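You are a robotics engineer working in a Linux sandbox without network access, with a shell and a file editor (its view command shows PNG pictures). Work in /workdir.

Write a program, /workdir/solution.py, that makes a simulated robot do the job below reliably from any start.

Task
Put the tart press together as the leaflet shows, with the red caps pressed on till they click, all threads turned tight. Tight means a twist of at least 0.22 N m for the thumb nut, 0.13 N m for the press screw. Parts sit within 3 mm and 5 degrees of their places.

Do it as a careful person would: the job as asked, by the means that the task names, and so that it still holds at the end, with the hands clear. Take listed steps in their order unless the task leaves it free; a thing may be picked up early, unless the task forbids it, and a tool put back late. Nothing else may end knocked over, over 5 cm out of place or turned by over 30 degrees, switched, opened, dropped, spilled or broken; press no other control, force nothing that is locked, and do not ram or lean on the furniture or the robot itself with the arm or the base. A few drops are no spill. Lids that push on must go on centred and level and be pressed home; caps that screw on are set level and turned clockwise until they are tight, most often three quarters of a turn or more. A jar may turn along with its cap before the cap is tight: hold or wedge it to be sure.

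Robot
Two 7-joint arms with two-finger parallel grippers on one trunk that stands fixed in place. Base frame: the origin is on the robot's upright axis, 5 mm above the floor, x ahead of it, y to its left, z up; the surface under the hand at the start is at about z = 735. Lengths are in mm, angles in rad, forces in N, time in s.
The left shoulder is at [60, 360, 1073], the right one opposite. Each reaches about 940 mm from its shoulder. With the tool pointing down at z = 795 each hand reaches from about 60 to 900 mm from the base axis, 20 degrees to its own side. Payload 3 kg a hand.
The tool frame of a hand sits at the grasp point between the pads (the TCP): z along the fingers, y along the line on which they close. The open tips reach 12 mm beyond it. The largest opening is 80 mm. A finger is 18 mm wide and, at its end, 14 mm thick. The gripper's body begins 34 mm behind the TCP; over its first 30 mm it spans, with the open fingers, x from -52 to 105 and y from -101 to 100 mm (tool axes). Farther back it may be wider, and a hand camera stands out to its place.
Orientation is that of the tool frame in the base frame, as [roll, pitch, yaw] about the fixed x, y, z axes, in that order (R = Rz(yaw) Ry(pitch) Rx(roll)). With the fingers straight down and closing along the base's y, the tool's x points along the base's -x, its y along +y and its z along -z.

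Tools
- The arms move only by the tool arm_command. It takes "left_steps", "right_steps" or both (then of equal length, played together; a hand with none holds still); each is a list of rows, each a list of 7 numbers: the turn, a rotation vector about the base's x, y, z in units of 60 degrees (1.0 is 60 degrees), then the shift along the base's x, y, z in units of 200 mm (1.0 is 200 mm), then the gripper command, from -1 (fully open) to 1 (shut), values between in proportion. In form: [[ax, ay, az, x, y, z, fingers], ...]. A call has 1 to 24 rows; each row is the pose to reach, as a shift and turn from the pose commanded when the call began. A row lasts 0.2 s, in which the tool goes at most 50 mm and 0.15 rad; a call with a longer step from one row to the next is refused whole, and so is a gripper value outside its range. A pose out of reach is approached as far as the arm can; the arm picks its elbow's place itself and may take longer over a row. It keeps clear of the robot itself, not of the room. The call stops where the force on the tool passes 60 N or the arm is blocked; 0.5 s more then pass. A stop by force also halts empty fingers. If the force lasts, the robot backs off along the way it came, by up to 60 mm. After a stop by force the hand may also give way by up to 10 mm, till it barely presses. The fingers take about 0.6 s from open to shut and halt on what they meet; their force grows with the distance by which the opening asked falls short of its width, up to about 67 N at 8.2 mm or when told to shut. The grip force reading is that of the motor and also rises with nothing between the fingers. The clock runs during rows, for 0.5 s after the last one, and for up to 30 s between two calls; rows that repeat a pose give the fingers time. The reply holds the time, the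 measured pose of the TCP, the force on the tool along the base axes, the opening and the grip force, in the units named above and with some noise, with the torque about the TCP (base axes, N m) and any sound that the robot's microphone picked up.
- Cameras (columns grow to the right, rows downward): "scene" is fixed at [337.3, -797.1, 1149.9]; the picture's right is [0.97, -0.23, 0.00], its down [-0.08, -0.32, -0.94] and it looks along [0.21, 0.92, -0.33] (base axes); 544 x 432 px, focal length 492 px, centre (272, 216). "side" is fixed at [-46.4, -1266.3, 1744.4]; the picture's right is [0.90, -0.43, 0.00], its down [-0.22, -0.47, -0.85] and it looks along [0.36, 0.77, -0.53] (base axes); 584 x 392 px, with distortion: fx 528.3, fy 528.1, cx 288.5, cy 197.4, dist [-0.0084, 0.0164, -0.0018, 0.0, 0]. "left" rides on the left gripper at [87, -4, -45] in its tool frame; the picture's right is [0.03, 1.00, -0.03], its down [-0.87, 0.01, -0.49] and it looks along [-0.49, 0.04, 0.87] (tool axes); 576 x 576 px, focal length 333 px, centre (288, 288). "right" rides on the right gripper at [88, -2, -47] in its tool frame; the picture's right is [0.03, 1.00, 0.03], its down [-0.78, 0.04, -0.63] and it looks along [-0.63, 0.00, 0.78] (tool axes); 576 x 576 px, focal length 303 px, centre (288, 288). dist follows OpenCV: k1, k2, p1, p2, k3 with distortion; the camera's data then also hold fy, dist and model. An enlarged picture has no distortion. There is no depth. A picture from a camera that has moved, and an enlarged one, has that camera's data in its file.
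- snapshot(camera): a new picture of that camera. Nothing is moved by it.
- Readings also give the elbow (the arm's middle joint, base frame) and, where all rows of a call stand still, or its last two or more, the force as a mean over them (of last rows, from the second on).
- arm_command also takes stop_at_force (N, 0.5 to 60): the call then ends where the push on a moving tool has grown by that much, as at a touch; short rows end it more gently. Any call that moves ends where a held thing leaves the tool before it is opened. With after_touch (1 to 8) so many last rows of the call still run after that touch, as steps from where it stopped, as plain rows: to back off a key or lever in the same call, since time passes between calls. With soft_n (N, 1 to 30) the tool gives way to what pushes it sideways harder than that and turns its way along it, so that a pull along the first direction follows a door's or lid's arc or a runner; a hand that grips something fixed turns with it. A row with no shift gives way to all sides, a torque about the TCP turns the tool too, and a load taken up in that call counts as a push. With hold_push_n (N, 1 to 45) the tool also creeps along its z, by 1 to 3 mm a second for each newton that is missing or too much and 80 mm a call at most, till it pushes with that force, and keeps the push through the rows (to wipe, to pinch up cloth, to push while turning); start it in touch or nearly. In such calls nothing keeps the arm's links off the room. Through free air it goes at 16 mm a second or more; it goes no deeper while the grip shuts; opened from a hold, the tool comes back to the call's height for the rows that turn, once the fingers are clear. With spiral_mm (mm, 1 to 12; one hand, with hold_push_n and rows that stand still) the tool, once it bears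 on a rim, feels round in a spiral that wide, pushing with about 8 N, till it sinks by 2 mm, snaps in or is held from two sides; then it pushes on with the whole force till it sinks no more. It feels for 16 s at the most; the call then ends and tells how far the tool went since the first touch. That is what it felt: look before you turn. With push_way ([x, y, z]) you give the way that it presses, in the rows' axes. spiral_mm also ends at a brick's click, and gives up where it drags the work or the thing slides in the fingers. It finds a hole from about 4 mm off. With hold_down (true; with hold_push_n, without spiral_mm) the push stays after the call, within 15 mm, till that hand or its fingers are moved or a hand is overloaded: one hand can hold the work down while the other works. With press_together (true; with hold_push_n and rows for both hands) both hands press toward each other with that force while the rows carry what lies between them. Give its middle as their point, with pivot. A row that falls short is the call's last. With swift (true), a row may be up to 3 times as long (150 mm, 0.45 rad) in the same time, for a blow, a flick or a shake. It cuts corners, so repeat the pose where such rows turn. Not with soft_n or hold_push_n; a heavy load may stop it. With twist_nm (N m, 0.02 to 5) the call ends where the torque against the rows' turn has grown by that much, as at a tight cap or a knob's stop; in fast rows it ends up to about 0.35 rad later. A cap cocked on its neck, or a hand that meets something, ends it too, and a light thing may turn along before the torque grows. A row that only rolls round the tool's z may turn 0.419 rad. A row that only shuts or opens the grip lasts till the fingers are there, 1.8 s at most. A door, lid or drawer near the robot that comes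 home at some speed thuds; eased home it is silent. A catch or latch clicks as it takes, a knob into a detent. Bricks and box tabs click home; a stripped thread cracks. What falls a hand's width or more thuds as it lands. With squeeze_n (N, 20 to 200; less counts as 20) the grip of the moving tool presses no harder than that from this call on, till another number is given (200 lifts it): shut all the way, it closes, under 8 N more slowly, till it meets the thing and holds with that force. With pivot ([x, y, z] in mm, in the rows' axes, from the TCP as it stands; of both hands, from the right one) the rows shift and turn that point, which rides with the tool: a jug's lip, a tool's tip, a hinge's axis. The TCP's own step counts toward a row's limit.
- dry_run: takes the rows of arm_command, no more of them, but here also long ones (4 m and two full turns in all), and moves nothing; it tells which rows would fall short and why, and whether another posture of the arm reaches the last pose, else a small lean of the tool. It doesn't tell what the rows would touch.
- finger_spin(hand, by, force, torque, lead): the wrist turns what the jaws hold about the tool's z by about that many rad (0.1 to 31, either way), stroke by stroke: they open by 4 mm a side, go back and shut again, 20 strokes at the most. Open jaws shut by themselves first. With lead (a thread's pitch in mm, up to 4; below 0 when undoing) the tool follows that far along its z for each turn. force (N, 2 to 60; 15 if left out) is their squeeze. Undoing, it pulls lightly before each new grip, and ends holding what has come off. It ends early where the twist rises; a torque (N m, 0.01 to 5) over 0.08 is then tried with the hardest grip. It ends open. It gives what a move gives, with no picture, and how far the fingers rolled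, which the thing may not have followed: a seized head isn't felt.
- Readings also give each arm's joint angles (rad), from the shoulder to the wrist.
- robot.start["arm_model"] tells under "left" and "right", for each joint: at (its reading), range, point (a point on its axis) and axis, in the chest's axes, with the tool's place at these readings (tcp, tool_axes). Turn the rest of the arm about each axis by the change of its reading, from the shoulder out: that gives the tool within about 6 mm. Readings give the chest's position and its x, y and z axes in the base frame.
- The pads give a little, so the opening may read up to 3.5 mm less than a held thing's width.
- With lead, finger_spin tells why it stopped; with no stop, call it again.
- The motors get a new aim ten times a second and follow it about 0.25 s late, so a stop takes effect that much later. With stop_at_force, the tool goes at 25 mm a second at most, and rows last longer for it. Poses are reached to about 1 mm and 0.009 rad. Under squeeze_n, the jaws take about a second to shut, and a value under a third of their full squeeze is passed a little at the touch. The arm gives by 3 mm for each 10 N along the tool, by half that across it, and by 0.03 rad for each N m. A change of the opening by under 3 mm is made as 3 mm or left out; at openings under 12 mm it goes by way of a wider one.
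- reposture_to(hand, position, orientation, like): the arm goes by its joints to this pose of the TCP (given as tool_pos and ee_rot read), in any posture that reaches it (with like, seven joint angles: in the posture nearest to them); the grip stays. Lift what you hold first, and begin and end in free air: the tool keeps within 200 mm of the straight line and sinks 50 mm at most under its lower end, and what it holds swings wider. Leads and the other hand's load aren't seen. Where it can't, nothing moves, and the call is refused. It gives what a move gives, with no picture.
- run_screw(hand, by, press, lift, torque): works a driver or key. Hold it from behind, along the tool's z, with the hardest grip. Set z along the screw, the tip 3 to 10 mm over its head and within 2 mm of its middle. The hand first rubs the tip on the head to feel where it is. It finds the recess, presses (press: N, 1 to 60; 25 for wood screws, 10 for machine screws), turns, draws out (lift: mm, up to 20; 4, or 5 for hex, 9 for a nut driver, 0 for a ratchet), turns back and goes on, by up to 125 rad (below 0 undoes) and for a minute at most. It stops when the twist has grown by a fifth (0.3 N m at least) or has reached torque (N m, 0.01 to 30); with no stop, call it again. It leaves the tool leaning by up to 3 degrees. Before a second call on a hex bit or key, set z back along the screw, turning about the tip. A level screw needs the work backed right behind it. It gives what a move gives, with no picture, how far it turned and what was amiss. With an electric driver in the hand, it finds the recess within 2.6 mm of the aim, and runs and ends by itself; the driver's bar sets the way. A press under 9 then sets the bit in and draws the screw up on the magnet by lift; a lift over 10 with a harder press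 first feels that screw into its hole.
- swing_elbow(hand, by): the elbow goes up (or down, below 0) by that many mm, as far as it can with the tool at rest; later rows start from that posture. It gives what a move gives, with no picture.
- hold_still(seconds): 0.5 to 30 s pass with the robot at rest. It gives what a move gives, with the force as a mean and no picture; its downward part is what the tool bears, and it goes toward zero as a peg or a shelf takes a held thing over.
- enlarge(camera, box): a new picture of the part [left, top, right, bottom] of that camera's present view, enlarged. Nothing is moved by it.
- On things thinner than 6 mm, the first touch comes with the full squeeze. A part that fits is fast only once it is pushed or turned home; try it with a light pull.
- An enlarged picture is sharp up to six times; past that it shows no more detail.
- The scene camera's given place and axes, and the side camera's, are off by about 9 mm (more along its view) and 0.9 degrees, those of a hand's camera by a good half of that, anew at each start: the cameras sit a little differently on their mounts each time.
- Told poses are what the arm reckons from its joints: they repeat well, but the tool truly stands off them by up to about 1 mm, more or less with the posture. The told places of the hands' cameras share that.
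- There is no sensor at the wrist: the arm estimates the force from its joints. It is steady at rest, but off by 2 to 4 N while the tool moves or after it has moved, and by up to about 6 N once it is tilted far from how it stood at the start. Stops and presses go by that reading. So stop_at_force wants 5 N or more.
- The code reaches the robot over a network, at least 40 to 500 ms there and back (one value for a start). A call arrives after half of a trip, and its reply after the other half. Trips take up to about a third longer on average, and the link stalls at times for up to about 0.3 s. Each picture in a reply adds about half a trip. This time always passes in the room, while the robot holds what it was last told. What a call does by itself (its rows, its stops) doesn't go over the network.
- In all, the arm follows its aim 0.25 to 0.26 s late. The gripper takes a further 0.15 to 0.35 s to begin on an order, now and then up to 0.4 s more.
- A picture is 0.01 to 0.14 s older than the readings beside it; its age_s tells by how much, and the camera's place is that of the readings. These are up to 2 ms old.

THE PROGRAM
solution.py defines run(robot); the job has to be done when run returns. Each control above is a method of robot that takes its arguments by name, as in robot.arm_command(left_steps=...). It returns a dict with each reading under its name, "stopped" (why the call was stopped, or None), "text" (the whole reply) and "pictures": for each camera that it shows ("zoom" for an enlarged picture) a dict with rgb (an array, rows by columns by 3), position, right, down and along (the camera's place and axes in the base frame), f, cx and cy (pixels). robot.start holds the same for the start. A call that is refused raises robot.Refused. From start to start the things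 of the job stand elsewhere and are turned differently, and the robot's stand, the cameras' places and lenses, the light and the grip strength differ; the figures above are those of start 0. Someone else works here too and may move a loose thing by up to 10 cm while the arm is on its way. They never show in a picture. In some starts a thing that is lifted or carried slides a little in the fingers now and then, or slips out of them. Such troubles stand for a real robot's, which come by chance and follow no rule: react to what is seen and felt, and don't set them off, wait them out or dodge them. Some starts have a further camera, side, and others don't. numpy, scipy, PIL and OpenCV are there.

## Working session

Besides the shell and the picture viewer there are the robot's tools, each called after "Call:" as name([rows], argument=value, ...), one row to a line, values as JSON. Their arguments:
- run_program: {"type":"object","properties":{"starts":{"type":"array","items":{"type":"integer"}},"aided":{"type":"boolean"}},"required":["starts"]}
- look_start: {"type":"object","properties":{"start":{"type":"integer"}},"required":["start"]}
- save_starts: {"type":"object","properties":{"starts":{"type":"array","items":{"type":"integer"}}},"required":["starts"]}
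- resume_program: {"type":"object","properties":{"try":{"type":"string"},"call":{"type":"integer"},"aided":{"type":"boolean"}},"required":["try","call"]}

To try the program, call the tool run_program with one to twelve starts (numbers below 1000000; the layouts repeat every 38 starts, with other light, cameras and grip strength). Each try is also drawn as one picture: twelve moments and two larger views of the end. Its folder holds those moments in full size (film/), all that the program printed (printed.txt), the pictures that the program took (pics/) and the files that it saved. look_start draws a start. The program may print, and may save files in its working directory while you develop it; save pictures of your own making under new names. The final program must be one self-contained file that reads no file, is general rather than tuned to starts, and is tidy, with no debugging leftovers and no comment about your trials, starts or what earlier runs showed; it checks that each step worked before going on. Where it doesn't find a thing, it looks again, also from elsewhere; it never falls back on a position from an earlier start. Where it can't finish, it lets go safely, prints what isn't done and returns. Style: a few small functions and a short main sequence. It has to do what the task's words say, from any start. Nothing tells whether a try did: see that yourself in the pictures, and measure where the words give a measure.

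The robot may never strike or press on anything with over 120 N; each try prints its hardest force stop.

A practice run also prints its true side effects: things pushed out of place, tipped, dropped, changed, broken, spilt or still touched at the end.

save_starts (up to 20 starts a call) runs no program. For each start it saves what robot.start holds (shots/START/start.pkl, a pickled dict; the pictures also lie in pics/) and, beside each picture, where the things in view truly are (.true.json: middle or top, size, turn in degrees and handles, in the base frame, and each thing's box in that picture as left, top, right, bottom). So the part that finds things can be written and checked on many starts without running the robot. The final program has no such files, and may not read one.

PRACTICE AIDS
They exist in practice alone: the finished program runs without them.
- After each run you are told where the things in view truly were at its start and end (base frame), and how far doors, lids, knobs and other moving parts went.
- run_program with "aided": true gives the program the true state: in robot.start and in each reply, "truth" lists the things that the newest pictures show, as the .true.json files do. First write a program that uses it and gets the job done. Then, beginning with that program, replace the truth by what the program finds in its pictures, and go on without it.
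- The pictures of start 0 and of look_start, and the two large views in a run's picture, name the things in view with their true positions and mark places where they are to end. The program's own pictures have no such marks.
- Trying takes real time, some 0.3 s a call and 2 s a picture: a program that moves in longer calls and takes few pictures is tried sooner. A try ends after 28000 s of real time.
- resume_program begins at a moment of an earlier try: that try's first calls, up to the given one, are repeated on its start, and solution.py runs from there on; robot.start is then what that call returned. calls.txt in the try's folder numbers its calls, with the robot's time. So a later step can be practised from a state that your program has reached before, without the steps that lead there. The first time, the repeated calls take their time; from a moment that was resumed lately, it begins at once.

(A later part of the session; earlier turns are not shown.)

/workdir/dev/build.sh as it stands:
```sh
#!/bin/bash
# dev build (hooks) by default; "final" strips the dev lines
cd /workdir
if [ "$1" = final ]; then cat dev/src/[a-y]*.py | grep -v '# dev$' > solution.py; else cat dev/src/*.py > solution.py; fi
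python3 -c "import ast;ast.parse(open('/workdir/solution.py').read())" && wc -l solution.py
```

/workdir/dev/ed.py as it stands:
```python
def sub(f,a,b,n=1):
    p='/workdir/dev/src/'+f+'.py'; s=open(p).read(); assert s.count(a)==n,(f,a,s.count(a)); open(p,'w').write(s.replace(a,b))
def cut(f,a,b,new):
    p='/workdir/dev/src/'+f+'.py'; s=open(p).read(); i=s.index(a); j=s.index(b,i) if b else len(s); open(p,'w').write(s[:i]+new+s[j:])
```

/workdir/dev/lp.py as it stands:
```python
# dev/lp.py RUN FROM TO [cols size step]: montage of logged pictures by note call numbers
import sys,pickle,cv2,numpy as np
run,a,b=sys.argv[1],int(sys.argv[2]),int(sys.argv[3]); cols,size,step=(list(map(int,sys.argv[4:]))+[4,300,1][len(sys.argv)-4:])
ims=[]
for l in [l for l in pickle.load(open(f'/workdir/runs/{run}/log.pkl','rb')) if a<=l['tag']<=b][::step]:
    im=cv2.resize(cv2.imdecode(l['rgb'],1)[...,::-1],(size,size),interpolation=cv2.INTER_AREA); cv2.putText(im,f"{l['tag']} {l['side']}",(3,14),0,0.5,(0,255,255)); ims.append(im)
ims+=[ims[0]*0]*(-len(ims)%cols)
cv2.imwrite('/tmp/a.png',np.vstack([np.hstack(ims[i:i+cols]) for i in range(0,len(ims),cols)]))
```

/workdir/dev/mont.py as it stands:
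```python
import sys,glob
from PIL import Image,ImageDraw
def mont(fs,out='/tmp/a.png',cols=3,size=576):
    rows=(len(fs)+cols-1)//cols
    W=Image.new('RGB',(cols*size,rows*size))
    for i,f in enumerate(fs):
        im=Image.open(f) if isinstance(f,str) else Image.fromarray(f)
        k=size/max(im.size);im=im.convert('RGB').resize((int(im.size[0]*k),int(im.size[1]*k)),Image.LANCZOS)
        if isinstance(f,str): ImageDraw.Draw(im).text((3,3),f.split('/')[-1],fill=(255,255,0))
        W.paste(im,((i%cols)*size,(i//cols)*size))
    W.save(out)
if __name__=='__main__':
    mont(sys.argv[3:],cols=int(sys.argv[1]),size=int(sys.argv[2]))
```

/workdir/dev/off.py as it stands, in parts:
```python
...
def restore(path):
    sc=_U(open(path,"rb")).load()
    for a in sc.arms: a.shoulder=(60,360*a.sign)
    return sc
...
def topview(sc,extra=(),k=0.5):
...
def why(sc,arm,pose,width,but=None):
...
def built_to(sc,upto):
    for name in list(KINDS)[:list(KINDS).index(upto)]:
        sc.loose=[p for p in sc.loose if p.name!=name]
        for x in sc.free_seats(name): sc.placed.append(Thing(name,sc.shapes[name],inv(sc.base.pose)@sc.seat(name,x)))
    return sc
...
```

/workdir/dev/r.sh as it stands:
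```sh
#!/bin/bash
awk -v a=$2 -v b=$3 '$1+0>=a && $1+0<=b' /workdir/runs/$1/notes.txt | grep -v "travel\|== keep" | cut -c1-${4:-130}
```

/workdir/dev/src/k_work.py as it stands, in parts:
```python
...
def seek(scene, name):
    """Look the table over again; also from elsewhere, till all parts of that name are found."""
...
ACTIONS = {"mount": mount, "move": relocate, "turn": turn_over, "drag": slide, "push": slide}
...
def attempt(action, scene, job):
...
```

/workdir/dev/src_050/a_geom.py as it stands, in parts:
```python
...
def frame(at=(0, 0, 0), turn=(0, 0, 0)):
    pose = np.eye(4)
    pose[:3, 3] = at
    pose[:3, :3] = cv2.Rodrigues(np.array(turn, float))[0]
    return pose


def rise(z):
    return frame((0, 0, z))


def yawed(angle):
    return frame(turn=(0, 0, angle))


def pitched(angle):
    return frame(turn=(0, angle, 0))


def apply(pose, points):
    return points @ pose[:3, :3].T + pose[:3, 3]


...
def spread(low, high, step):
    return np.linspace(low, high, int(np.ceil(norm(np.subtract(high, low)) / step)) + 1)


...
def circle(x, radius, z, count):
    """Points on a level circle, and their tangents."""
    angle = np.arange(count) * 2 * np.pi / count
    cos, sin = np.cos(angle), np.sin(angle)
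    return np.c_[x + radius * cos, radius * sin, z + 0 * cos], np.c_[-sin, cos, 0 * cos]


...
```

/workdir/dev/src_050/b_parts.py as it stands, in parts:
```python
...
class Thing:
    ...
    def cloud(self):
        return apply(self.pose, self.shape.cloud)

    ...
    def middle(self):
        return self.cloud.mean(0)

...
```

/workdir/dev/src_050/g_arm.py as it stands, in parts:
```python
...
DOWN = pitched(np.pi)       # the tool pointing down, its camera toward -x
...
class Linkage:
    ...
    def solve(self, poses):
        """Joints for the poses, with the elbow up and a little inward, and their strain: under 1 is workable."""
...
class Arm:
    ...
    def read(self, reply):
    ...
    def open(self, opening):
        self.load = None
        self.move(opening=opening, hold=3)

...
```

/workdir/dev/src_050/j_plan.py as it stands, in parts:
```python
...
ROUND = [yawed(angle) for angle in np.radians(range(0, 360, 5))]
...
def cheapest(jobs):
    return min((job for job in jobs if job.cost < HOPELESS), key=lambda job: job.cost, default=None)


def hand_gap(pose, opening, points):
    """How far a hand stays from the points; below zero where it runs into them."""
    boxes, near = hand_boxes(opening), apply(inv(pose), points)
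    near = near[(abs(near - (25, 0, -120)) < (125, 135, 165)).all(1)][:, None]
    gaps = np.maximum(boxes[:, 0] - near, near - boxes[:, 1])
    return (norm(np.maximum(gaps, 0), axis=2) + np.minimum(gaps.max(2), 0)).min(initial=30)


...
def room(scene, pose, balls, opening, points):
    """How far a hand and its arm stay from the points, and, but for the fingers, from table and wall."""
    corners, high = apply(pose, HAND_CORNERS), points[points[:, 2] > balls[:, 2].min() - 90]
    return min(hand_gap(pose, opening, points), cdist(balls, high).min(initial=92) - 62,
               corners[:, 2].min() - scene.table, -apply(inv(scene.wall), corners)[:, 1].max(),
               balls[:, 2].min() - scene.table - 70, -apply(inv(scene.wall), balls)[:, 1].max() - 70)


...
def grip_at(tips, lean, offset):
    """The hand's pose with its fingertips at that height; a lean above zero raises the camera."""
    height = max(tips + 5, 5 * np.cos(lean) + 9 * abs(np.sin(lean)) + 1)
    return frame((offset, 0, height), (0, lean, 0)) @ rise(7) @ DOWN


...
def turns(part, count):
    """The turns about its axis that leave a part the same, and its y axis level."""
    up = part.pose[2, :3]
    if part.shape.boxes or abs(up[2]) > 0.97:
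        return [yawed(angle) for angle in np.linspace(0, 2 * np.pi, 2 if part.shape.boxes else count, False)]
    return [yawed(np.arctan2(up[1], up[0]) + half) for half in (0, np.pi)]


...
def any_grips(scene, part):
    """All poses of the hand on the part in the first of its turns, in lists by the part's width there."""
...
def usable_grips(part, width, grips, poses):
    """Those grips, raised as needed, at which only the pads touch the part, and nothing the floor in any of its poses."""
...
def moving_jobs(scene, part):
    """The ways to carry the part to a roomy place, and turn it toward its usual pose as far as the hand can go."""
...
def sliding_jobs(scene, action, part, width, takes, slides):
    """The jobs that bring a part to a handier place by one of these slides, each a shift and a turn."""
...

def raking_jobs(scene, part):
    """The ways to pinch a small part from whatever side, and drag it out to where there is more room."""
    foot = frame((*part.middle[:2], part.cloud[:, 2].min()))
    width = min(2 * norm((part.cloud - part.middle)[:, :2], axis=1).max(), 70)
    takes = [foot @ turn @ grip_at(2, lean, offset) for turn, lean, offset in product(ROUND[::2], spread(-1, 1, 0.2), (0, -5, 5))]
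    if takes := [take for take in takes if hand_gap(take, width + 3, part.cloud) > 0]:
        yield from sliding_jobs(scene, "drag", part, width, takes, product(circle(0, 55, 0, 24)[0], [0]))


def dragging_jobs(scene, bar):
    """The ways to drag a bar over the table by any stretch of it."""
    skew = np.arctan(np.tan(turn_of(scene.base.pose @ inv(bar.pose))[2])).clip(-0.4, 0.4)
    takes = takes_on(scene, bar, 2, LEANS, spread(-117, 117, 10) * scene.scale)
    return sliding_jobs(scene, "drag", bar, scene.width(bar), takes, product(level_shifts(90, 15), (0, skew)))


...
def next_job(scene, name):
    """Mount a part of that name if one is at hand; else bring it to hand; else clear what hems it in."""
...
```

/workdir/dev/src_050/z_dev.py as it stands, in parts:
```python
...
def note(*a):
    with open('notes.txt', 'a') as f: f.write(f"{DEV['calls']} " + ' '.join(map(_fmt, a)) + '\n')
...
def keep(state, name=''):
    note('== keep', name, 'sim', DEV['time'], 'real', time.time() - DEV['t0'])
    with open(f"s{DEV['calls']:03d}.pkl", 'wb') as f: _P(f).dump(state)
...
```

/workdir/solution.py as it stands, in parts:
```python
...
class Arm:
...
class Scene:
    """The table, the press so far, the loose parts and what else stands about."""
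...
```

Call:
run_program(starts=[28,29,30,31,32], aided=false)

```text
start 28: the program ran to its end; ended at 2285 s after 1039 calls; force stops 0; side effects: none; picture: runs/050_start28/film.png
truly, at the start (base frame, mm): press die middle [612.0, -242.0, 752.0], turned 36.0 degrees; fluted tart tin middle [710.0, -53.0, 752.0], turned 175.0 degrees; press plunger middle [509.0, 98.0, 771.0], turned -97.0 degrees; stop sleeve middle [541.0, -100.0, 764.0], turned -4.0 degrees; guide bush middle [576.0, -171.0, 753.0], turned -128.0 degrees; press die middle [812.0, 335.0, 752.0], turned 33.0 degrees; fluted tart tin middle [395.0, 169.0, 752.0], turned 71.0 degrees; press plunger middle [758.0, 204.0, 771.0], turned 21.0 degrees; stop sleeve middle [852.0, -169.0, 764.0], turned 162.0 degrees; guide bush middle [693.0, -146.0, 753.0], turned 167.0 degrees; ram bar middle [691.0, 113.0, 749.0], turned -84.0 degrees; thrust pad middle [643.0, -177.0, 752.0], turned -78.0 degrees; press bridge middle [807.0, 16.0, 751.0], turned 99.0 degrees; plunger cap middle [896.0, -219.0, 752.0], turned -119.0 degrees; thumb nut middle [461.0, -59.0, 751.0], turned -10.0 degrees; plunger cap middle [661.0, -123.0, 752.0], turned 69.0 degrees
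truly, at the end (base frame, mm): press die middle [624.0, -24.0, 771.0], turned 101.0 degrees; fluted tart tin middle [615.0, 66.0, 776.0], turned -84.0 degrees; press plunger middle [615.0, 66.0, 798.0], turned -152.0 degrees; stop sleeve middle [628.0, -77.0, 783.0], turned -1.0 degrees; guide bush middle [628.0, -77.0, 815.0], turned -155.0 degrees; press die middle [615.0, 67.0, 771.0], turned -21.0 degrees; fluted tart tin middle [624.0, -24.0, 776.0], turned 141.0 degrees; press plunger middle [623.0, -24.0, 798.0], turned 87.0 degrees; stop sleeve middle [609.0, 120.0, 783.0], turned 153.0 degrees; guide bush middle [609.0, 120.0, 815.0], turned 43.0 degrees; ram bar middle [619.0, 21.0, 810.0], turned 96.0 degrees; thrust pad middle [618.0, 22.0, 817.0], turned 162.0 degrees; press bridge middle [619.0, 22.0, 864.0], turned 96.0 degrees; plunger cap middle [623.0, -24.0, 825.0], turned 121.0 degrees; thumb nut middle [610.0, 120.0, 875.0], turned -50.0 degrees; plunger cap middle [615.0, 66.0, 824.0], turned -81.0 degrees
Looking again: the nut is not where it was.
The tart press is put together.

start 29: the program ran to its end; ended at 2144 s after 922 calls; force stops 0; side effects: none; picture: runs/050_start29/film.png
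truly, at the start (base frame, mm): press die middle [753.0, 258.0, 751.0], turned -14.0 degrees; fluted tart tin middle [637.0, -265.0, 751.0], turned -127.0 degrees; press plunger middle [398.0, 10.0, 770.0], turned -5.0 degrees; stop sleeve middle [599.0, -310.0, 764.0], turned -46.0 degrees; guide bush middle [446.0, -231.0, 752.0], turned -153.0 degrees; press die middle [671.0, 207.0, 751.0], turned -5.0 degrees; fluted tart tin middle [512.0, -204.0, 751.0], turned -36.0 degrees; press plunger middle [541.0, -303.0, 770.0], turned -98.0 degrees; stop sleeve middle [556.0, 394.0, 764.0], turned -175.0 degrees; guide bush middle [721.0, -272.0, 752.0], turned -33.0 degrees; ram bar middle [713.0, 22.0, 748.0], turned 78.0 degrees; thrust pad middle [564.0, -245.0, 751.0], turned 18.0 degrees; press bridge middle [649.0, 41.0, 750.0], turned 85.0 degrees; plunger cap middle [407.0, -399.0, 751.0], turned 149.0 degrees; thumb nut middle [729.0, -333.0, 750.0], turned -104.0 degrees; plunger cap middle [741.0, 195.0, 751.0], turned 51.0 degrees
truly, at the end (base frame, mm): press die middle [546.0, -64.0, 770.0], turned 29.0 degrees; fluted tart tin middle [547.0, 28.0, 776.0], turned 119.0 degrees; press plunger middle [546.0, -65.0, 798.0], turned 55.0 degrees; stop sleeve middle [547.0, -119.0, 783.0], turned -34.0 degrees; guide bush middle [547.0, 83.0, 815.0], turned -153.0 degrees; press die middle [547.0, 29.0, 770.0], turned -105.0 degrees; fluted tart tin middle [547.0, -64.0, 776.0], turned -50.0 degrees; press plunger middle [547.0, 28.0, 798.0], turned -158.0 degrees; stop sleeve middle [547.0, 83.0, 783.0], turned -178.0 degrees; guide bush middle [546.0, -119.0, 815.0], turned -116.0 degrees; ram bar middle [546.0, -18.0, 810.0], turned -90.0 degrees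; thrust pad middle [546.0, -18.0, 817.0], turned 93.0 degrees; press bridge middle [547.0, -18.0, 865.0], turned 90.0 degrees; plunger cap middle [546.0, -65.0, 825.0], turned -154.0 degrees; thumb nut middle [547.0, -119.0, 877.0], turned 65.0 degrees; plunger cap middle [547.0, 28.0, 825.0], turned -4.0 degrees
Looking again: something is in the way of the ram bar.
The tart press is put together.

start 30: the program ran to its end; ended at 3038 s after 1059 calls; force stops 0; side effects: none; picture: runs/050_start30/film.png
truly, at the start (base frame, mm): press die middle [681.0, 524.0, 756.0], turned 86.0 degrees; fluted tart tin middle [781.0, -33.0, 756.0], turned 55.0 degrees; press plunger middle [781.0, -145.0, 774.0], turned -125.0 degrees; stop sleeve middle [725.0, 373.0, 768.0], turned -180.0 degrees; guide bush middle [693.0, -44.0, 757.0], turned 19.0 degrees; press die middle [531.0, -47.0, 756.0], turned 150.0 degrees; fluted tart tin middle [394.0, 9.0, 756.0], turned 49.0 degrees; press plunger middle [888.0, 463.0, 774.0], turned 5.0 degrees; stop sleeve middle [778.0, -232.0, 768.0], turned -45.0 degrees; guide bush middle [443.0, -212.0, 757.0], turned -99.0 degrees; ram bar middle [816.0, 127.0, 753.0], turned 80.0 degrees; thrust pad middle [661.0, 335.0, 756.0], turned 117.0 degrees; press bridge middle [711.0, 101.0, 755.0], turned -83.0 degrees; plunger cap middle [440.0, 115.0, 756.0], turned 25.0 degrees; thumb nut middle [662.0, -159.0, 755.0], turned 57.0 degrees; plunger cap middle [525.0, 52.0, 756.0], turned -157.0 degrees
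truly, at the end (base frame, mm): press die middle [614.0, 151.0, 774.0], turned 24.0 degrees; fluted tart tin middle [614.0, 151.0, 779.0], turned 52.0 degrees; press plunger middle [612.0, 62.0, 801.0], turned -67.0 degrees; stop sleeve middle [609.0, 10.0, 786.0], turned -179.0 degrees; guide bush middle [609.0, 10.0, 818.0], turned 13.0 degrees; press die middle [611.0, 63.0, 774.0], turned -167.0 degrees; fluted tart tin middle [611.0, 63.0, 780.0], turned 106.0 degrees; press plunger middle [614.0, 151.0, 801.0], turned 123.0 degrees; stop sleeve middle [615.0, 204.0, 786.0], turned -39.0 degrees; guide bush middle [616.0, 204.0, 818.0], turned -105.0 degrees; ram bar middle [613.0, 107.0, 813.0], turned -92.0 degrees; thrust pad middle [613.0, 107.0, 819.0], turned 160.0 degrees; press bridge middle [613.0, 108.0, 865.0], turned -92.0 degrees; plunger cap middle [614.0, 151.0, 827.0], turned -102.0 degrees; thumb nut middle [609.0, 10.0, 877.0], turned -26.0 degrees; plunger cap middle [612.0, 62.0, 827.0], turned -94.0 degrees
The tart press is put together.

start 31: the program ran to its end; ended at 1970 s after 783 calls; force stops 0; side effects: none; picture: runs/050_start31/film.png
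truly, at the start (base frame, mm): press die middle [498.0, -119.0, 753.0], turned -167.0 degrees; fluted tart tin middle [501.0, 11.0, 752.0], turned -138.0 degrees; press plunger middle [410.0, -63.0, 772.0], turned 141.0 degrees; stop sleeve middle [787.0, -300.0, 765.0], turned 123.0 degrees; guide bush middle [522.0, 68.0, 754.0], turned -154.0 degrees; press die middle [704.0, 387.0, 753.0], turned 3.0 degrees; fluted tart tin middle [511.0, 415.0, 752.0], turned -68.0 degrees; press plunger middle [759.0, 417.0, 772.0], turned -100.0 degrees; stop sleeve middle [697.0, 121.0, 765.0], turned 21.0 degrees; guide bush middle [765.0, -105.0, 754.0], turned 101.0 degrees; ram bar middle [781.0, 75.0, 749.0], turned -86.0 degrees; thrust pad middle [536.0, -34.0, 752.0], turned -155.0 degrees; press bridge middle [718.0, -43.0, 751.0], turned -92.0 degrees; plunger cap middle [631.0, 277.0, 752.0], turned 96.0 degrees; thumb nut middle [590.0, 196.0, 751.0], turned 5.0 degrees; plunger cap middle [728.0, -190.0, 752.0], turned 7.0 degrees
truly, at the end (base frame, mm): press die middle [618.0, 65.0, 772.0], turned 138.0 degrees; fluted tart tin middle [617.0, 65.0, 777.0], turned -119.0 degrees; press plunger middle [626.0, -27.0, 800.0], turned -154.0 degrees; stop sleeve middle [630.0, -81.0, 784.0], turned 124.0 degrees; guide bush middle [630.0, -82.0, 817.0], turned -154.0 degrees; press die middle [625.0, -27.0, 772.0], turned 74.0 degrees; fluted tart tin middle [626.0, -27.0, 777.0], turned -3.0 degrees; press plunger middle [618.0, 65.0, 800.0], turned -154.0 degrees; stop sleeve middle [614.0, 120.0, 784.0], turned 169.0 degrees; guide bush middle [614.0, 120.0, 817.0], turned -67.0 degrees; ram bar middle [622.0, 19.0, 812.0], turned 95.0 degrees; thrust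 pad middle [621.0, 19.0, 819.0], turned 160.0 degrees; press bridge middle [622.0, 18.0, 867.0], turned -85.0 degrees; plunger cap middle [618.0, 65.0, 827.0], turned 46.0 degrees; thumb nut middle [614.0, 120.0, 878.0], turned 95.0 degrees; plunger cap middle [626.0, -27.0, 827.0], turned 136.0 degrees
The tart press is put together.

start 32: the program ran to its end; ended at 2343 s after 1318 calls; force stops 0; side effects: none; picture: runs/050_start32/film.png
truly, at the start (base frame, mm): press die middle [744.0, -90.0, 752.0], turned 55.0 degrees; fluted tart tin middle [786.0, -238.0, 752.0], turned -131.0 degrees; press plunger middle [820.0, -77.0, 771.0], turned 88.0 degrees; stop sleeve middle [831.0, 390.0, 764.0], turned -53.0 degrees; guide bush middle [708.0, 366.0, 753.0], turned -34.0 degrees; press die middle [454.0, -217.0, 752.0], turned -107.0 degrees; fluted tart tin middle [843.0, -152.0, 752.0], turned -66.0 degrees; press plunger middle [562.0, 417.0, 771.0], turned 118.0 degrees; stop sleeve middle [728.0, -254.0, 764.0], turned -9.0 degrees; guide bush middle [635.0, 224.0, 753.0], turned 78.0 degrees; ram bar middle [838.0, 102.0, 749.0], turned -88.0 degrees; thrust pad middle [771.0, 152.0, 752.0], turned 87.0 degrees; press bridge middle [451.0, 219.0, 751.0], turned 79.0 degrees; plunger cap middle [831.0, 318.0, 752.0], turned 154.0 degrees; thumb nut middle [594.0, -217.0, 751.0], turned -45.0 degrees; plunger cap middle [561.0, 35.0, 752.0], turned 72.0 degrees
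truly, at the end (base frame, mm): press die middle [646.0, -27.0, 771.0], turned -37.0 degrees; fluted tart tin middle [646.0, -27.0, 776.0], turned -68.0 degrees; press plunger middle [641.0, 62.0, 798.0], turned 121.0 degrees; stop sleeve middle [638.0, 116.0, 783.0], turned -55.0 degrees; guide bush middle [638.0, 116.0, 815.0], turned -36.0 degrees; press die middle [641.0, 63.0, 771.0], turned -164.0 degrees; fluted tart tin middle [641.0, 63.0, 776.0], turned -83.0 degrees; press plunger middle [647.0, -27.0, 798.0], turned -179.0 degrees; stop sleeve middle [649.0, -81.0, 783.0], turned -10.0 degrees; guide bush middle [650.0, -81.0, 815.0], turned 132.0 degrees; ram bar middle [644.0, 17.0, 810.0], turned 93.0 degrees; thrust pad middle [644.0, 17.0, 817.0], turned 50.0 degrees; press bridge middle [644.0, 18.0, 864.0], turned -87.0 degrees; plunger cap middle [641.0, 62.0, 824.0], turned 92.0 degrees; thumb nut middle [638.0, 116.0, 875.0], turned 176.0 degrees; plunger cap middle [647.0, -27.0, 824.0], turned 126.0 degrees
Looking again: the screw is out of the hands' reach.
Looking again: the screw is out of the hands' reach.
Looking again: the screw is out of the hands' reach.
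Looking again: the screw is out of the hands' reach.
Looking again: the screw is out of the hands' reach.
Looking again: the screw is out of the hands' reach.
Looking again: the screw is out of the hands' reach.
Looking again: the screw is out of the hands' reach.
Looking again: the screw is out of the hands' reach.
Looking again: the screw is out of the hands' reach.
Looking again: the screw is out of the hands' reach.
Looking again: the screw is out of the hands' reach.
Stopped: the screw is out of the hands' reach. Not done: screw.
```

```bash
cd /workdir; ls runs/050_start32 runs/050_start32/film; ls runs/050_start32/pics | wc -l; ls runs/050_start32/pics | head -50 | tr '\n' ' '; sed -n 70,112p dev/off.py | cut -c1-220
```

```text
runs/050_start32:
calls.txt
film
film.png
pics
printed.txt
solution.py

runs/050_start32/film:
00_0s.png
01_60s.png
02_144s.png
03_204s.png
04_323s.png
05_503s.png
06_789s.png
07_1033s.png
08_1326s.png
09_1594s.png
10_1969s.png
11_2343s.png
594
000_left.json 000_left.png 000_right.json 000_right.png 000_scene.json 000_scene.png 000_side.json 000_side.png 006_left.json 006_left.png 009_left.json 009_left.png 013_left.json 013_left.png 017_left.json 017_left.png 020_left.json 020_left.png 024_left.json 024_left.png 027_left.json 027_left.png 031_left.json 031_left.png 035_left.json 035_left.png 038_left.json 038_left.png 043_right.json 043_right.png 047_right.json 047_right.png 050_right.json 050_right.png 054_right.json 054_right.png 058_right.json 058_right.png 061_right.json 061_right.png 065_right.json 065_right.png 069_right.json 069_right.png 073_right.json 073_right.png 076_right.json 076_right.png 083_right.json 083_right.png     self.base = Thing("base", self.shapes["base"], pose); self.table = pose[2,3] - PLATE * self.scale
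    edges = EdgeMap(views, self.table, *WORK_AREA)
    self.wall, self.leaflet = find_wall(views, self.table), find_leaflet(edges, self.scale)
    self.read_table(edges)
    _P(open(path,'wb')).dump(self)
    return self
def topview(sc,extra=(),k=0.5):
    im=np.full((int(800*k),int(1300*k),3),255,'u1')
    def px(p): return np.c_[(680-p[:,1])*k,(1050-p[:,0])*k].astype(int)
    for u in px(clouds(sc.clutter)): cv2.circle(im,tuple(u),1,(255,150,0),-1)
    for t,c in [(sc.leaflet,(200,200,200))]+[(t,(0,150,0)) for t in sc.press]+[(t,(0,0,255)) for t in sc.loose]+[(t,(255,0,0)) for t in extra]:
        for u in px(t.cloud): cv2.circle(im,tuple(u),1,c,-1)
    for t in sc.loose: cv2.putText(im,t.name[:3],tuple(px(t.at[None])[0]+(6,-6)),0,0.35,(0,0,0))
    cv2.line(im,*map(tuple,px(apply(sc.wall,np.array([[-400,0,0],[400,0,0.]])))),(0,0,0))
    return im
def why(sc,arm,pose,width,but=None):
    boxes=hand_boxes(width+SLACK); out=[]; balls=arm.links.balls(arm.links.solve([pose])[0])[0]
    for t in [sc.leaflet,*sc.press,*sc.loose,*sc.clutter]:
        if t is but or not len(t.cloud): continue
        near=apply(inv(pose),t.cloud)[:,None]
        g=np.maximum(boxes[:,0]-near,near-boxes[:,1]); g=(norm(np.maximum(g,0),axis=2)+np.minimum(g.max(2),0)).min(0)
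        if cdist(balls,t.cloud).min()<66: out.append(f'{t.name}/ball{cdist(balls,t.cloud).min(1).argmin()}:{cdist(balls,t.cloud).min()-62:.0f}')
        out+=[f"{t.name}/{'pad f2 f3 pad f2 f3 palm body back cam boom wrist'.split()[k]}:{g[k]:.0f}" for k in np.where(g<4)[0]]
    return f'strain {arm.links.solve([pose,rise(120)@pose])[1]} '+' '.join(out)

def built_to(sc,upto):
    for name in list(KINDS)[:list(KINDS).index(upto)]:
        sc.loose=[p for p in sc.loose if p.name!=name]
        for x in sc.free_seats(name): sc.placed.append(Thing(name,sc.shapes[name],inv(sc.base.pose)@sc.seat(name,x)))
    return sc
def ortho(V,level,low=(280,-620),high=(990,640),k=1.0):
    cells=grid(np.arange(high[0],low[0],-1/k),np.arange(high[1],low[1],-1/k),[level])[:,:,0].astype('f4'); bw=np.zeros(cells.shape[:2]); im=np.zeros(cells.shape,'u1')
    for v in V:
        px=v.project(cells); w=sample(v.open,px)/norm(cells-v.camera[:3,3],axis=2); m=w>bw; bw[m]=w[m]; im[m]=sample(v.rgb,px)[m]
    return im
def mark(im,things,high=(990,640),k=1.0,col=(255,0,255)):
    for t in things:
        u=((np.array(high)-t.cloud[:,:2])*k)[:,::-1].astype('i4'); cv2.polylines(im,[cv2.convexHull(u)],True,col,1)
        cv2.putText(im,f'{t.name[:3]}{np.degrees(np.arccos(t.pose[2,2].clip(-1,1))):.0f} {t.score:.2f}',(int(u[:,0].min()),int(u[:,1].min())-3),0,0.42,(255,255,255),1,cv2.LINE_AA)
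    return im
def second(st,run='034'):
    A=load(f'runs/{run}_start{st}/log.pkl')[0]; k=[int(l.split()[0]) for l in open(f'runs/{run}_start{st}/notes.txt') if '== keep' in l][1]
    return A[:7]+A[10:17],[v.mask_hand() for v in A if v.tag>k][:14],[v.mask_hand() for v in A if v.tag>k][14:]
```

View /workdir/runs/050_start32/film.png

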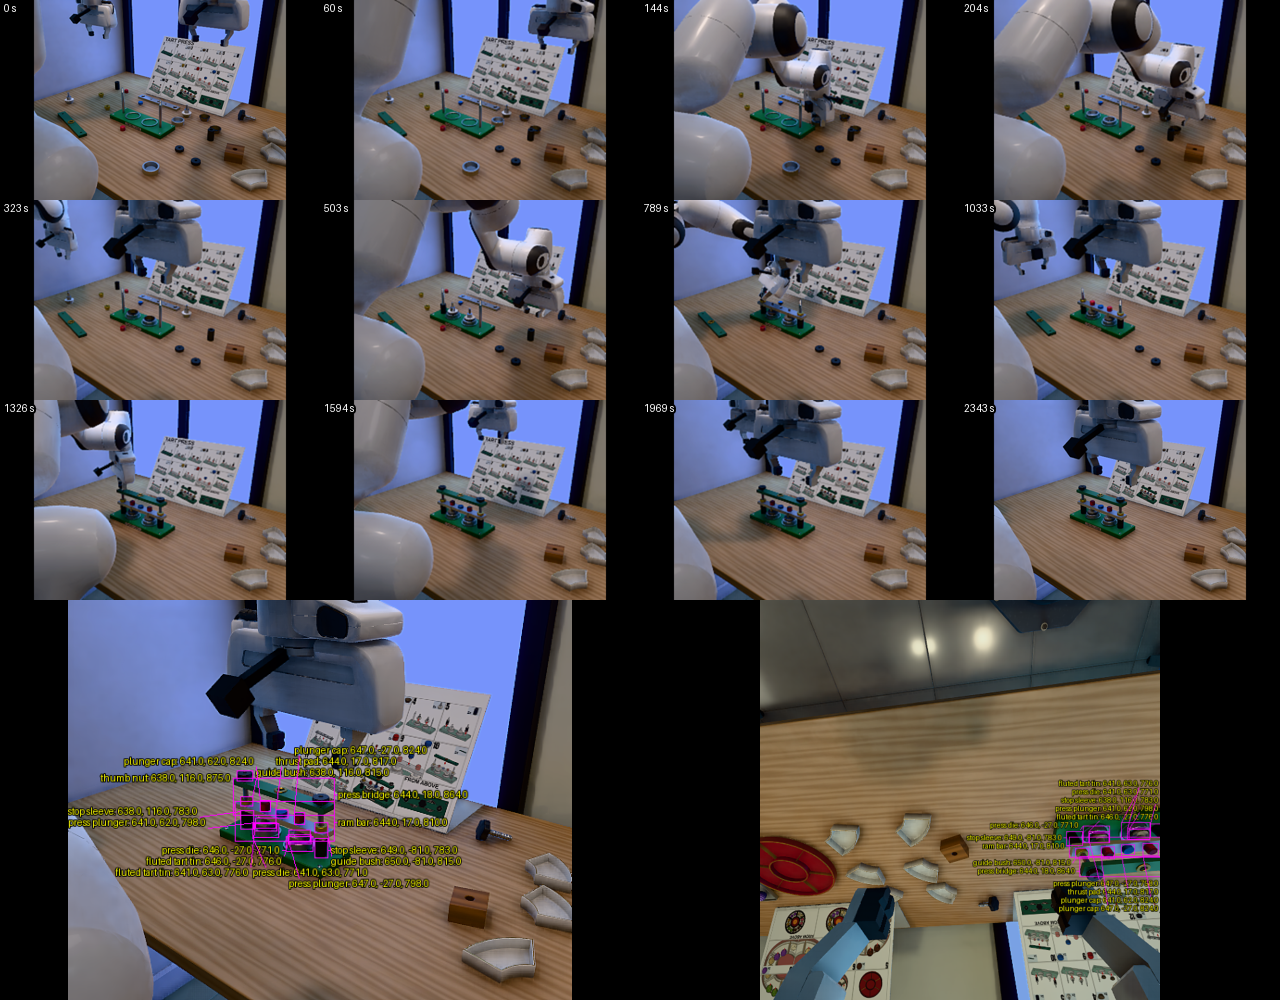

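```bash
cd /workdir; dev/build.sh; cat > dev/exp.py <<'E'
def _run(robot):
    keep(Scene([Arm(robot,'left'),Arm(robot,'right')]),'die')
E
```

```text
1833 solution.py
```

Call:
run_program(starts=[32], aided=true)

```text
start 32: the program ran to its end; ended at 102 s after 64 calls; force stops 0; side effects: none; picture: runs/051_start32/film.png
truly, at the start (base frame, mm): press die middle [744.0, -90.0, 752.0], turned 55.0 degrees; fluted tart tin middle [786.0, -238.0, 752.0], turned -131.0 degrees; press plunger middle [820.0, -77.0, 771.0], turned 88.0 degrees; stop sleeve middle [831.0, 390.0, 764.0], turned -53.0 degrees; guide bush middle [708.0, 366.0, 753.0], turned -34.0 degrees; press die middle [454.0, -217.0, 752.0], turned -107.0 degrees; fluted tart tin middle [843.0, -152.0, 752.0], turned -66.0 degrees; press plunger middle [562.0, 417.0, 771.0], turned 118.0 degrees; stop sleeve middle [728.0, -254.0, 764.0], turned -9.0 degrees; guide bush middle [635.0, 224.0, 753.0], turned 78.0 degrees; ram bar middle [838.0, 102.0, 749.0], turned -88.0 degrees; thrust pad middle [771.0, 152.0, 752.0], turned 87.0 degrees; press bridge middle [451.0, 219.0, 751.0], turned 79.0 degrees; plunger cap middle [831.0, 318.0, 752.0], turned 154.0 degrees; thumb nut middle [594.0, -217.0, 751.0], turned -45.0 degrees; plunger cap middle [561.0, 35.0, 752.0], turned 72.0 degrees
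truly, at the end (base frame, mm): press die middle [744.0, -90.0, 752.0], turned 55.0 degrees; fluted tart tin middle [786.0, -238.0, 752.0], turned -131.0 degrees; press plunger middle [820.0, -77.0, 771.0], turned 88.0 degrees; stop sleeve middle [831.0, 390.0, 764.0], turned -53.0 degrees; guide bush middle [708.0, 366.0, 753.0], turned -34.0 degrees; press die middle [454.0, -217.0, 752.0], turned -107.0 degrees; fluted tart tin middle [843.0, -152.0, 752.0], turned -66.0 degrees; press plunger middle [562.0, 417.0, 771.0], turned 118.0 degrees; stop sleeve middle [728.0, -254.0, 764.0], turned -9.0 degrees; guide bush middle [635.0, 224.0, 753.0], turned 78.0 degrees; ram bar middle [838.0, 102.0, 749.0], turned -88.0 degrees; thrust pad middle [771.0, 152.0, 752.0], turned 87.0 degrees; press bridge middle [451.0, 219.0, 751.0], turned 79.0 degrees; plunger cap middle [831.0, 318.0, 752.0], turned 154.0 degrees; thumb nut middle [594.0, -217.0, 751.0], turned -45.0 degrees; plunger cap middle [561.0, 35.0, 752.0], turned 72.0 degrees
```

```bash
cd /workdir; mv dev/exp.py dev/exp_survey.py; cat > dev/t16.py <<'E'
exec(open('/workdir/dev/off.py').read())
sc=built_to(restore('/workdir/runs/051_start32/s064.pkl'),'screw'); p=sc.loose[0]; R=sc.arms[1]
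print(p.at,p.pose[:3,2],p.middle,apply(p.pose,np.array([0,0,62.])),sc.leaflet.at,sc.leaflet.cloud[:,1].min(),sc.table)
cv2.imwrite('/tmp/a.png',topview(sc))
for width,grips in any_grips(sc,p):
    G=list(usable_grips(p,width,grips,[p.pose@turns(p,1)[0],pitched(-1.27)]))
    T=np.array([p.pose@turns(p,1)[0]@g for g in G]); s=np.maximum(R.links.solve(T)[1],R.links.solve(rise(120)@T)[1])
    print(width,len(G))
    for n in s.argsort()[:3]: print('  ',T[n][:3,3],T[n][:3,2],why(sc,R,T[n],width,p))
for x in (880,900,920,940,960,980,1000):
    print(x,[f'{R.links.solve([frame((x,-250,760))@pitched(-l)@yawed(np.pi)@DOWN,frame((x,-250,880))@pitched(-l)@yawed(np.pi)@DOWN])[1].max():.1f}' for l in (0,.15,.3,.45,.6,.8)])
print([(j.arm.side,j.cost) for j in raking_jobs(sc,p)])
E
OMP_NUM_THREADS=1 python3 dev/t16.py
```

```text
[ 979.92 -311.68  748.  ] [-0.58  0.76  0.3 ] [ 949.41 -271.99  763.56] [ 943.84 -264.74  766.4 ] [899.84  33.94 745.11] -164.0748259681147 743.1058658201721
44.91328276650396 124
   [ 941.28 -261.42  767.89] [ 0.44 -0.57 -0.7 ] strain [64.85 60.72] leaflet/body:-27
   [ 941.83 -262.12  770.75] [ 0.44 -0.57 -0.7 ] strain [69.49 35.03] leaflet/body:-25
   [ 942.35 -262.81  769.2 ] [ 0.28 -0.37 -0.89] strain [ 62.22 115.73] leaflet/body:-14
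17.778174428407823 14
   [ 945.36 -270.66  785.26] [ 0.1   0.43 -0.9 ] strain [142.99 200.82] 
   [ 944.53 -271.14  784.84] [ 0.22  0.5  -0.84] strain [ 49.57 260.52] 
   [ 946.21 -270.11  785.53] [-0.02  0.35 -0.94] strain [104.08 368.23] 
880 ['199.6', '1.2', '0.4', '0.5', '0.8', '11.2']
900 ['182.6', '236.0', '1.0', '0.5', '0.6', '70.2']
920 ['365.1', '322.8', '24.5', '1.0', '0.7', '1.2']
940 ['339.2', '542.2', '340.2', '21.2', '7.0', '1.0']
960 ['299.8', '387.1', '171.7', '235.1', '44.9', '35.3']
980 ['434.2', '243.2', '278.4', '345.8', '310.6', '179.5']
1000 ['693.6', '528.8', '355.8', '331.4', '310.0', '356.9']
[('right', np.float64(inf)), ('right', np.float64(inf))]
```

View /tmp/a.png

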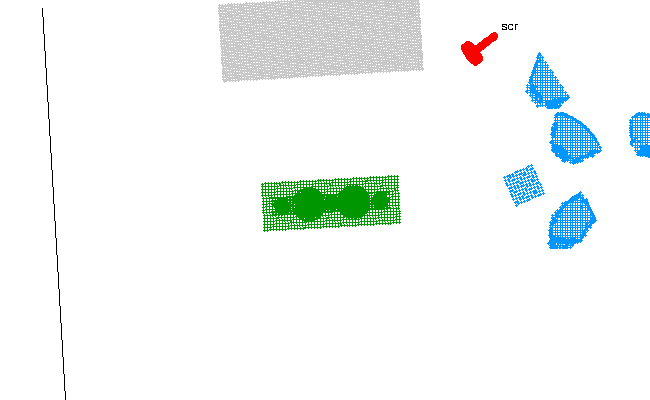

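```bash
cd /workdir; cat > /tmp/e.py <<'E'
exec(open('dev/ed.py').read())
cut('j_plan','def raking_jobs','def dragging_jobs','''def pinches_on(part, width):
    """Hand poses from all sides, at which the pads get hold of some of the part and do not squeeze it out."""
    cloud, foot = part.cloud, frame((*part.middle[:2], part.cloud[:, 2].min()))
    grips = [grip_at(*how) for how in product((2, 15, 28), spread(-1, 1, 0.2), spread(-20, 20, 5))]
    for turn, grip in product(ROUND[::2], grips):
        x, y, z = apply(inv(foot @ turn @ grip), cloud).T
        inner, outer = (y[(abs(x) < size) & (abs(z - 3) < size)] for size in (6, 11))
        if len(inner) > 5 and np.ptp(outer) < np.ptp(inner) + 4:
            take = foot @ turn @ grip @ frame((0, (inner.min() + inner.max()) / 2, 0))
            if hand_gap(take, width + 3, cloud) > 0:
                yield take


def raking_jobs(scene, part):
    """The ways to pinch a small part, and drag it nearer or to where there is more room."""
    width = min(2 * norm((part.cloud - part.middle)[:, :2], axis=1).max(), 70)
    if takes := list(pinches_on(part, width)):
        yield from sliding_jobs(scene, "drag", part, width, takes, product(circle(0, 55, 0, 24)[0], [0]))


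''')
E
python3 /tmp/e.py; cat > dev/t16.py <<'E'
exec(open('/workdir/dev/off.py').read())
sc=built_to(restore('/workdir/runs/051_start32/s064.pkl'),'screw'); p=sc.loose[0]; R=sc.arms[1]
t=time.time(); print(len(p.cloud),len(list(pinches_on(p,70))),time.time()-t)
for k in range(4):
    t=time.time(); j=next_job(sc,'screw')
    print(j.action,j.arm.side,round(j.cost,1),j.take[:3,3],j.take[:3,2],j.take[:3,0],j.leave[:3,3],why(sc,j.arm,j.take,j.width,p),j.arm.links.solve([j.take])[0],round(time.time()-t))
    if j.action=='drag':
        x,y,z=apply(inv(j.take),p.cloud).T; m=(abs(x)<8.6)&(z>-5.4)&(z<12); print('  pinched',m.sum(),z[m].min(),y[m].min(),y[m].max(),(inv(j.take)@p.pose)[:3,2])
    if j.action=='mount': break
    p.pose=j.place
E
OMP_NUM_THREADS=1 python3 dev/t16.py; cat dev/t18.py
```

```text
830 2402 2.397376298904419
drag right 8.9 [ 935.46 -269.72  781.88] [ 0.56 -0.   -0.83] [ 0.83 -0.    0.56] [ 896.57 -308.61  781.88] strain [0.78 0.37]  [[ 0.31  1.45 -0.43  0.73  0.54  0.43 -3.2 ]] 7
  pinched 99 -5.257873258401162 -14.968115632148539 13.56908525584845 [-0.31 -0.76 -0.57]
mount right 4.6 [ 903.18 -301.33  771.13] [ 0.4  -0.52 -0.75] [ 0.46 -0.6   0.66] [639.72  17.7  892.09] strain [0.78 0.38]  [[ 0.34  1.42 -0.43  0.73 -0.36  0.78 -1.67]] 0
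# plans for parts that fell beside or on the base
exec(open('/workdir/dev/off.py').read())
def note(*a): pass
seed=int(sys.argv[1]); rng=np.random.default_rng(seed); out=[]
for it in range(int(sys.argv[2])):
    name=['plunger','sleeve','bush','cap','pad','nut','screw'][it%7]; on=(it//7)%2
    sc=built_to(restore('runs/041_start27/s064.pkl'),name); sc.loose=[]; sc.snags=[]
    sh=sc.shapes[name]; rests=list(resting_poses(sh)); tree=cKDTree(clouds(sc.press))
    for k in range(20000):
        xy=rng.uniform((-190,-95),(190,95))
        p=Thing(name,sh,sc.base.pose@frame((*xy,0 if on else -PLATE*sc.scale),(0,0,rng.uniform(0,7)))@rests[rng.integers(len(rests))])
        c=apply(inv(sc.base.pose),p.cloud); m=abs(c.mean(0))
        if on:
            pr=clouds(sc.press); pr=pr[pr[:,2]>sc.base.at[2]+2]
            if m[0]<130 and m[1]<43 and 1.5<cdist(p.cloud[::2],pr).min() and min(norm(m[:2]-(45,0)),norm(m[:2]-(98,0))+15)>33: break
        else:
            g=norm(np.maximum(abs(c[:,:2])-np.array((144.3,49.5))*sc.scale,0),axis=1).min()
            if 0<g<3: break
    else: continue
    sc.loose=[p]; t=time.time()
    try: j=next_job(sc,name); r=j.action
    except Trouble: r='NONE'; pickle.dump((name,p.pose),open(f'/tmp/none_{seed}_{it}.pkl','wb'))
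    ax=inv(sc.base.pose)[:3,:3]@p.pose[:3,2]
    print(seed,it,name,'ON' if on else 'by',c.mean(0)[:2].round(),ax.round(1),r,int(time.time()-t),flush=True)
```

```bash
cd /workdir; grep -c "def pinches_on" dev/src/j_plan.py; dev/build.sh; cat > dev/exp.py <<'E'
def _run(robot):
    scene=Scene([Arm(robot,'left'),Arm(robot,'right')])
    for k in range(5):
        keep(scene,'screw')
        p=[p for p in scene.loose if p.name=='screw'][0]
        job=cheapest(moving_jobs(scene,p)) or cheapest(raking_jobs(scene,p))
        note(job.action, job.part.name, job.arm.side, job.cost, job.part.middle, job.take[:3, 2], job.leave[:3, 3])
        try:
            attempt(ACTIONS[job.action],scene,job)
            if job.action=='move': break
        except Trouble: seek(scene,'screw')
E
```

```text
1
1844 solution.py
```

Call:
run_program(starts=[32,70], aided=true)

```text
start 32: the program ran to its end; ended at 242 s after 119 calls; force stops 0; side effects: none; picture: runs/052_start32/film.png
truly, at the start (base frame, mm): press die middle [744.0, -90.0, 752.0], turned 55.0 degrees; fluted tart tin middle [786.0, -238.0, 752.0], turned -131.0 degrees; press plunger middle [820.0, -77.0, 771.0], turned 88.0 degrees; stop sleeve middle [831.0, 390.0, 764.0], turned -53.0 degrees; guide bush middle [708.0, 366.0, 753.0], turned -34.0 degrees; press die middle [454.0, -217.0, 752.0], turned -107.0 degrees; fluted tart tin middle [843.0, -152.0, 752.0], turned -66.0 degrees; press plunger middle [562.0, 417.0, 771.0], turned 118.0 degrees; stop sleeve middle [728.0, -254.0, 764.0], turned -9.0 degrees; guide bush middle [635.0, 224.0, 753.0], turned 78.0 degrees; ram bar middle [838.0, 102.0, 749.0], turned -88.0 degrees; thrust pad middle [771.0, 152.0, 752.0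], turned 87.0 degrees; press bridge middle [451.0, 219.0, 751.0], turned 79.0 degrees; plunger cap middle [831.0, 318.0, 752.0], turned 154.0 degrees; thumb nut middle [594.0, -217.0, 751.0], turned -45.0 degrees; plunger cap middle [561.0, 35.0, 752.0], turned 72.0 degrees
truly, at the end (base frame, mm): press die middle [744.0, -90.0, 752.0], turned 55.0 degrees; fluted tart tin middle [786.0, -238.0, 752.0], turned -131.0 degrees; press plunger middle [820.0, -77.0, 771.0], turned 88.0 degrees; stop sleeve middle [831.0, 390.0, 764.0], turned -53.0 degrees; guide bush middle [708.0, 366.0, 753.0], turned -34.0 degrees; press die middle [454.0, -217.0, 752.0], turned -107.0 degrees; fluted tart tin middle [843.0, -152.0, 752.0], turned -66.0 degrees; press plunger middle [562.0, 417.0, 771.0], turned 118.0 degrees; stop sleeve middle [728.0, -254.0, 764.0], turned -9.0 degrees; guide bush middle [635.0, 224.0, 753.0], turned 78.0 degrees; ram bar middle [838.0, 102.0, 749.0], turned -88.0 degrees; thrust pad middle [771.0, 152.0, 752.0], turned 87.0 degrees; press bridge middle [451.0, 219.0, 751.0], turned 79.0 degrees; plunger cap middle [831.0, 318.0, 752.0], turned 154.0 degrees; thumb nut middle [594.0, -217.0, 751.0], turned -45.0 degrees; plunger cap middle [561.0, 35.0, 752.0], turned 72.0 degrees

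start 70: the program ran to its end; ended at 338 s after 183 calls; force stops 0; side effects: none; picture: runs/052_start70/film.png
truly, at the start (base frame, mm): press die middle [744.0, -90.0, 752.0], turned 55.0 degrees; fluted tart tin middle [786.0, -238.0, 752.0], turned -131.0 degrees; press plunger middle [820.0, -77.0, 771.0], turned 88.0 degrees; stop sleeve middle [831.0, 390.0, 764.0], turned -53.0 degrees; guide bush middle [708.0, 366.0, 753.0], turned -34.0 degrees; press die middle [454.0, -217.0, 752.0], turned -107.0 degrees; fluted tart tin middle [843.0, -152.0, 752.0], turned -66.0 degrees; press plunger middle [562.0, 417.0, 771.0], turned 118.0 degrees; stop sleeve middle [728.0, -254.0, 764.0], turned -9.0 degrees; guide bush middle [635.0, 224.0, 753.0], turned 78.0 degrees; ram bar middle [838.0, 102.0, 749.0], turned -88.0 degrees; thrust pad middle [771.0, 152.0, 752.0], turned 87.0 degrees; press bridge middle [451.0, 219.0, 751.0], turned 79.0 degrees; plunger cap middle [831.0, 318.0, 752.0], turned 154.0 degrees; thumb nut middle [594.0, -217.0, 751.0], turned -45.0 degrees; plunger cap middle [561.0, 35.0, 752.0], turned 72.0 degrees
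truly, at the end (base frame, mm): press die middle [744.0, -90.0, 752.0], turned 55.0 degrees; fluted tart tin middle [786.0, -238.0, 752.0], turned -131.0 degrees; press plunger middle [820.0, -77.0, 771.0], turned 88.0 degrees; stop sleeve middle [831.0, 390.0, 764.0], turned -53.0 degrees; guide bush middle [708.0, 366.0, 753.0], turned -34.0 degrees; press die middle [454.0, -217.0, 752.0], turned -107.0 degrees; fluted tart tin middle [843.0, -152.0, 752.0], turned -66.0 degrees; press plunger middle [562.0, 417.0, 771.0], turned 118.0 degrees; stop sleeve middle [728.0, -254.0, 764.0], turned -9.0 degrees; guide bush middle [635.0, 224.0, 753.0], turned 78.0 degrees; ram bar middle [838.0, 102.0, 749.0], turned -88.0 degrees; thrust pad middle [771.0, 152.0, 752.0], turned 87.0 degrees; press bridge middle [451.0, 219.0, 751.0], turned 79.0 degrees; plunger cap middle [831.0, 318.0, 752.0], turned 154.0 degrees; thumb nut middle [594.0, -217.0, 751.0], turned -45.0 degrees; plunger cap middle [561.0, 35.0, 752.0], turned 72.0 degrees
```

```bash
cd /workdir; mv dev/exp.py dev/exp_rake2.py; for s in 32 70; do echo "-- $s"; dev/r.sh 052_start$s 64 200 150; done; python3 dev/lp.py 052_start32 65 100 4 300 1
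```

```text
-- 32
64 loose 18 ((blo 679 -367 0.57) (scr 980 -311 1.88) (plu 562 417 1.03) (cap 831 318 1.03) (plu 819 -76 1.15) (tin 786 -237 1.22) (bus 708 366 1.27) (
64 drag screw right 8.82 [949.47 -271.87 763.43] [0.56 -0.00 -0.83] [896.63 -308.63 781.76]
68   loose screw [0.15 -0.02 -0.06] 0.60
72   slid [-0.63 -0.07 0.44] [0.50 1.80 5.50]
86 inspected screw 0.00 [896.97 -319.79 20.49] 72.73 0.43 
86 move screw right 10.18 [896.97 -319.79 763.49] [0.32 0.44 -0.84] [416.35 -3.36 784.67]
90   loose screw [-7.35 -3.10 0.06] 0.54
93   held screw [-6.40 0.04 3.11] [-0.21 149.36 0.01] 0.26 0.45 SLID
94   gripped -0.27 [-0.20 0.00 2.60]
99   held screw [0.37 -0.08 -0.07] [0.09 0.36 0.13] 0.61 0.60 
102   set down [0.61 0.13 0.86]
113   posture [0.68 0.02 0.10 2.33 0.00 0.80 -2.36] ([[ 0.79  0.02 -0.    2.32  0.    0.8  -2.36]] [0.00])
119 inspected screw 0.00 [420.98 0.06 20.36] 72.73 0.50 
119 == end sim 241.60 real 222.68
-- 70
64 loose 18 ((blo 680 -369 0.51) (scr 979 -309 1.78) (plu 562 416 1.04) (plu 820 -77 1.13) (bus 707 365 1.21) (bus 634 223 1.23) (cap 830 318 1.23) (c
64 drag screw right 17.73 [948.07 -270.36 763.07] [0.56 -0.00 -0.83] [880.99 -253.98 781.39]
68   loose screw [-0.01 -0.00 -0.03] 0.64
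72   slid [0.01 -0.32 -0.19] [1.90 -0.60 -1.00]
90 inspected screw 0.00 [919.87 -262.34 20.45] 72.73 0.22 
90   TROUBLE the screw is not where it was to be left
146 inspected screw 1.81 [922.56 -261.75 20.42] 72.73 0.52 
146 loose 18 ((blo 680 -368 0.52) (scr 916 -311 0.52) (plu 562 416 1.04) (plu 820 -77 1.13) (bus 707 365 1.21) (bus 634 223 1.23) (cap 830 318 1.23) (
146 move screw right 9.45 [922.56 -261.75 763.03] [0.51 0.20 -0.84] [416.34 -3.36 784.32]
150   loose screw [6.79 -0.60 0.03] 0.56
153   held screw [1.89 -0.13 0.15] [-0.02 -149.99 0.19] 0.43 0.57 SLID
154   gripped 0.42 [-1.30 -0.70 -0.10]
157   in legs
163   held screw [0.38 0.06 -0.11] [-0.27 0.12 -0.02] 0.40 0.42 
166   set down [0.70 -0.41 0.78]
177   posture [0.64 0.02 0.15 2.32 -0.00 0.81 -2.35] ([[ 0.79  0.02 -0.    2.32  0.    0.8  -2.36]] [0.00])
181   posture [0.61 0.01 0.18 2.33 0.00 0.80 -0.78] ([[ 0.79  0.02 -0.    2.32  0.    0.8  -0.79]] [0.00])
183 inspected screw 0.00 [419.96 1.81 20.23] 72.73 0.48 
183 == end sim 338.10 real 307.95
```

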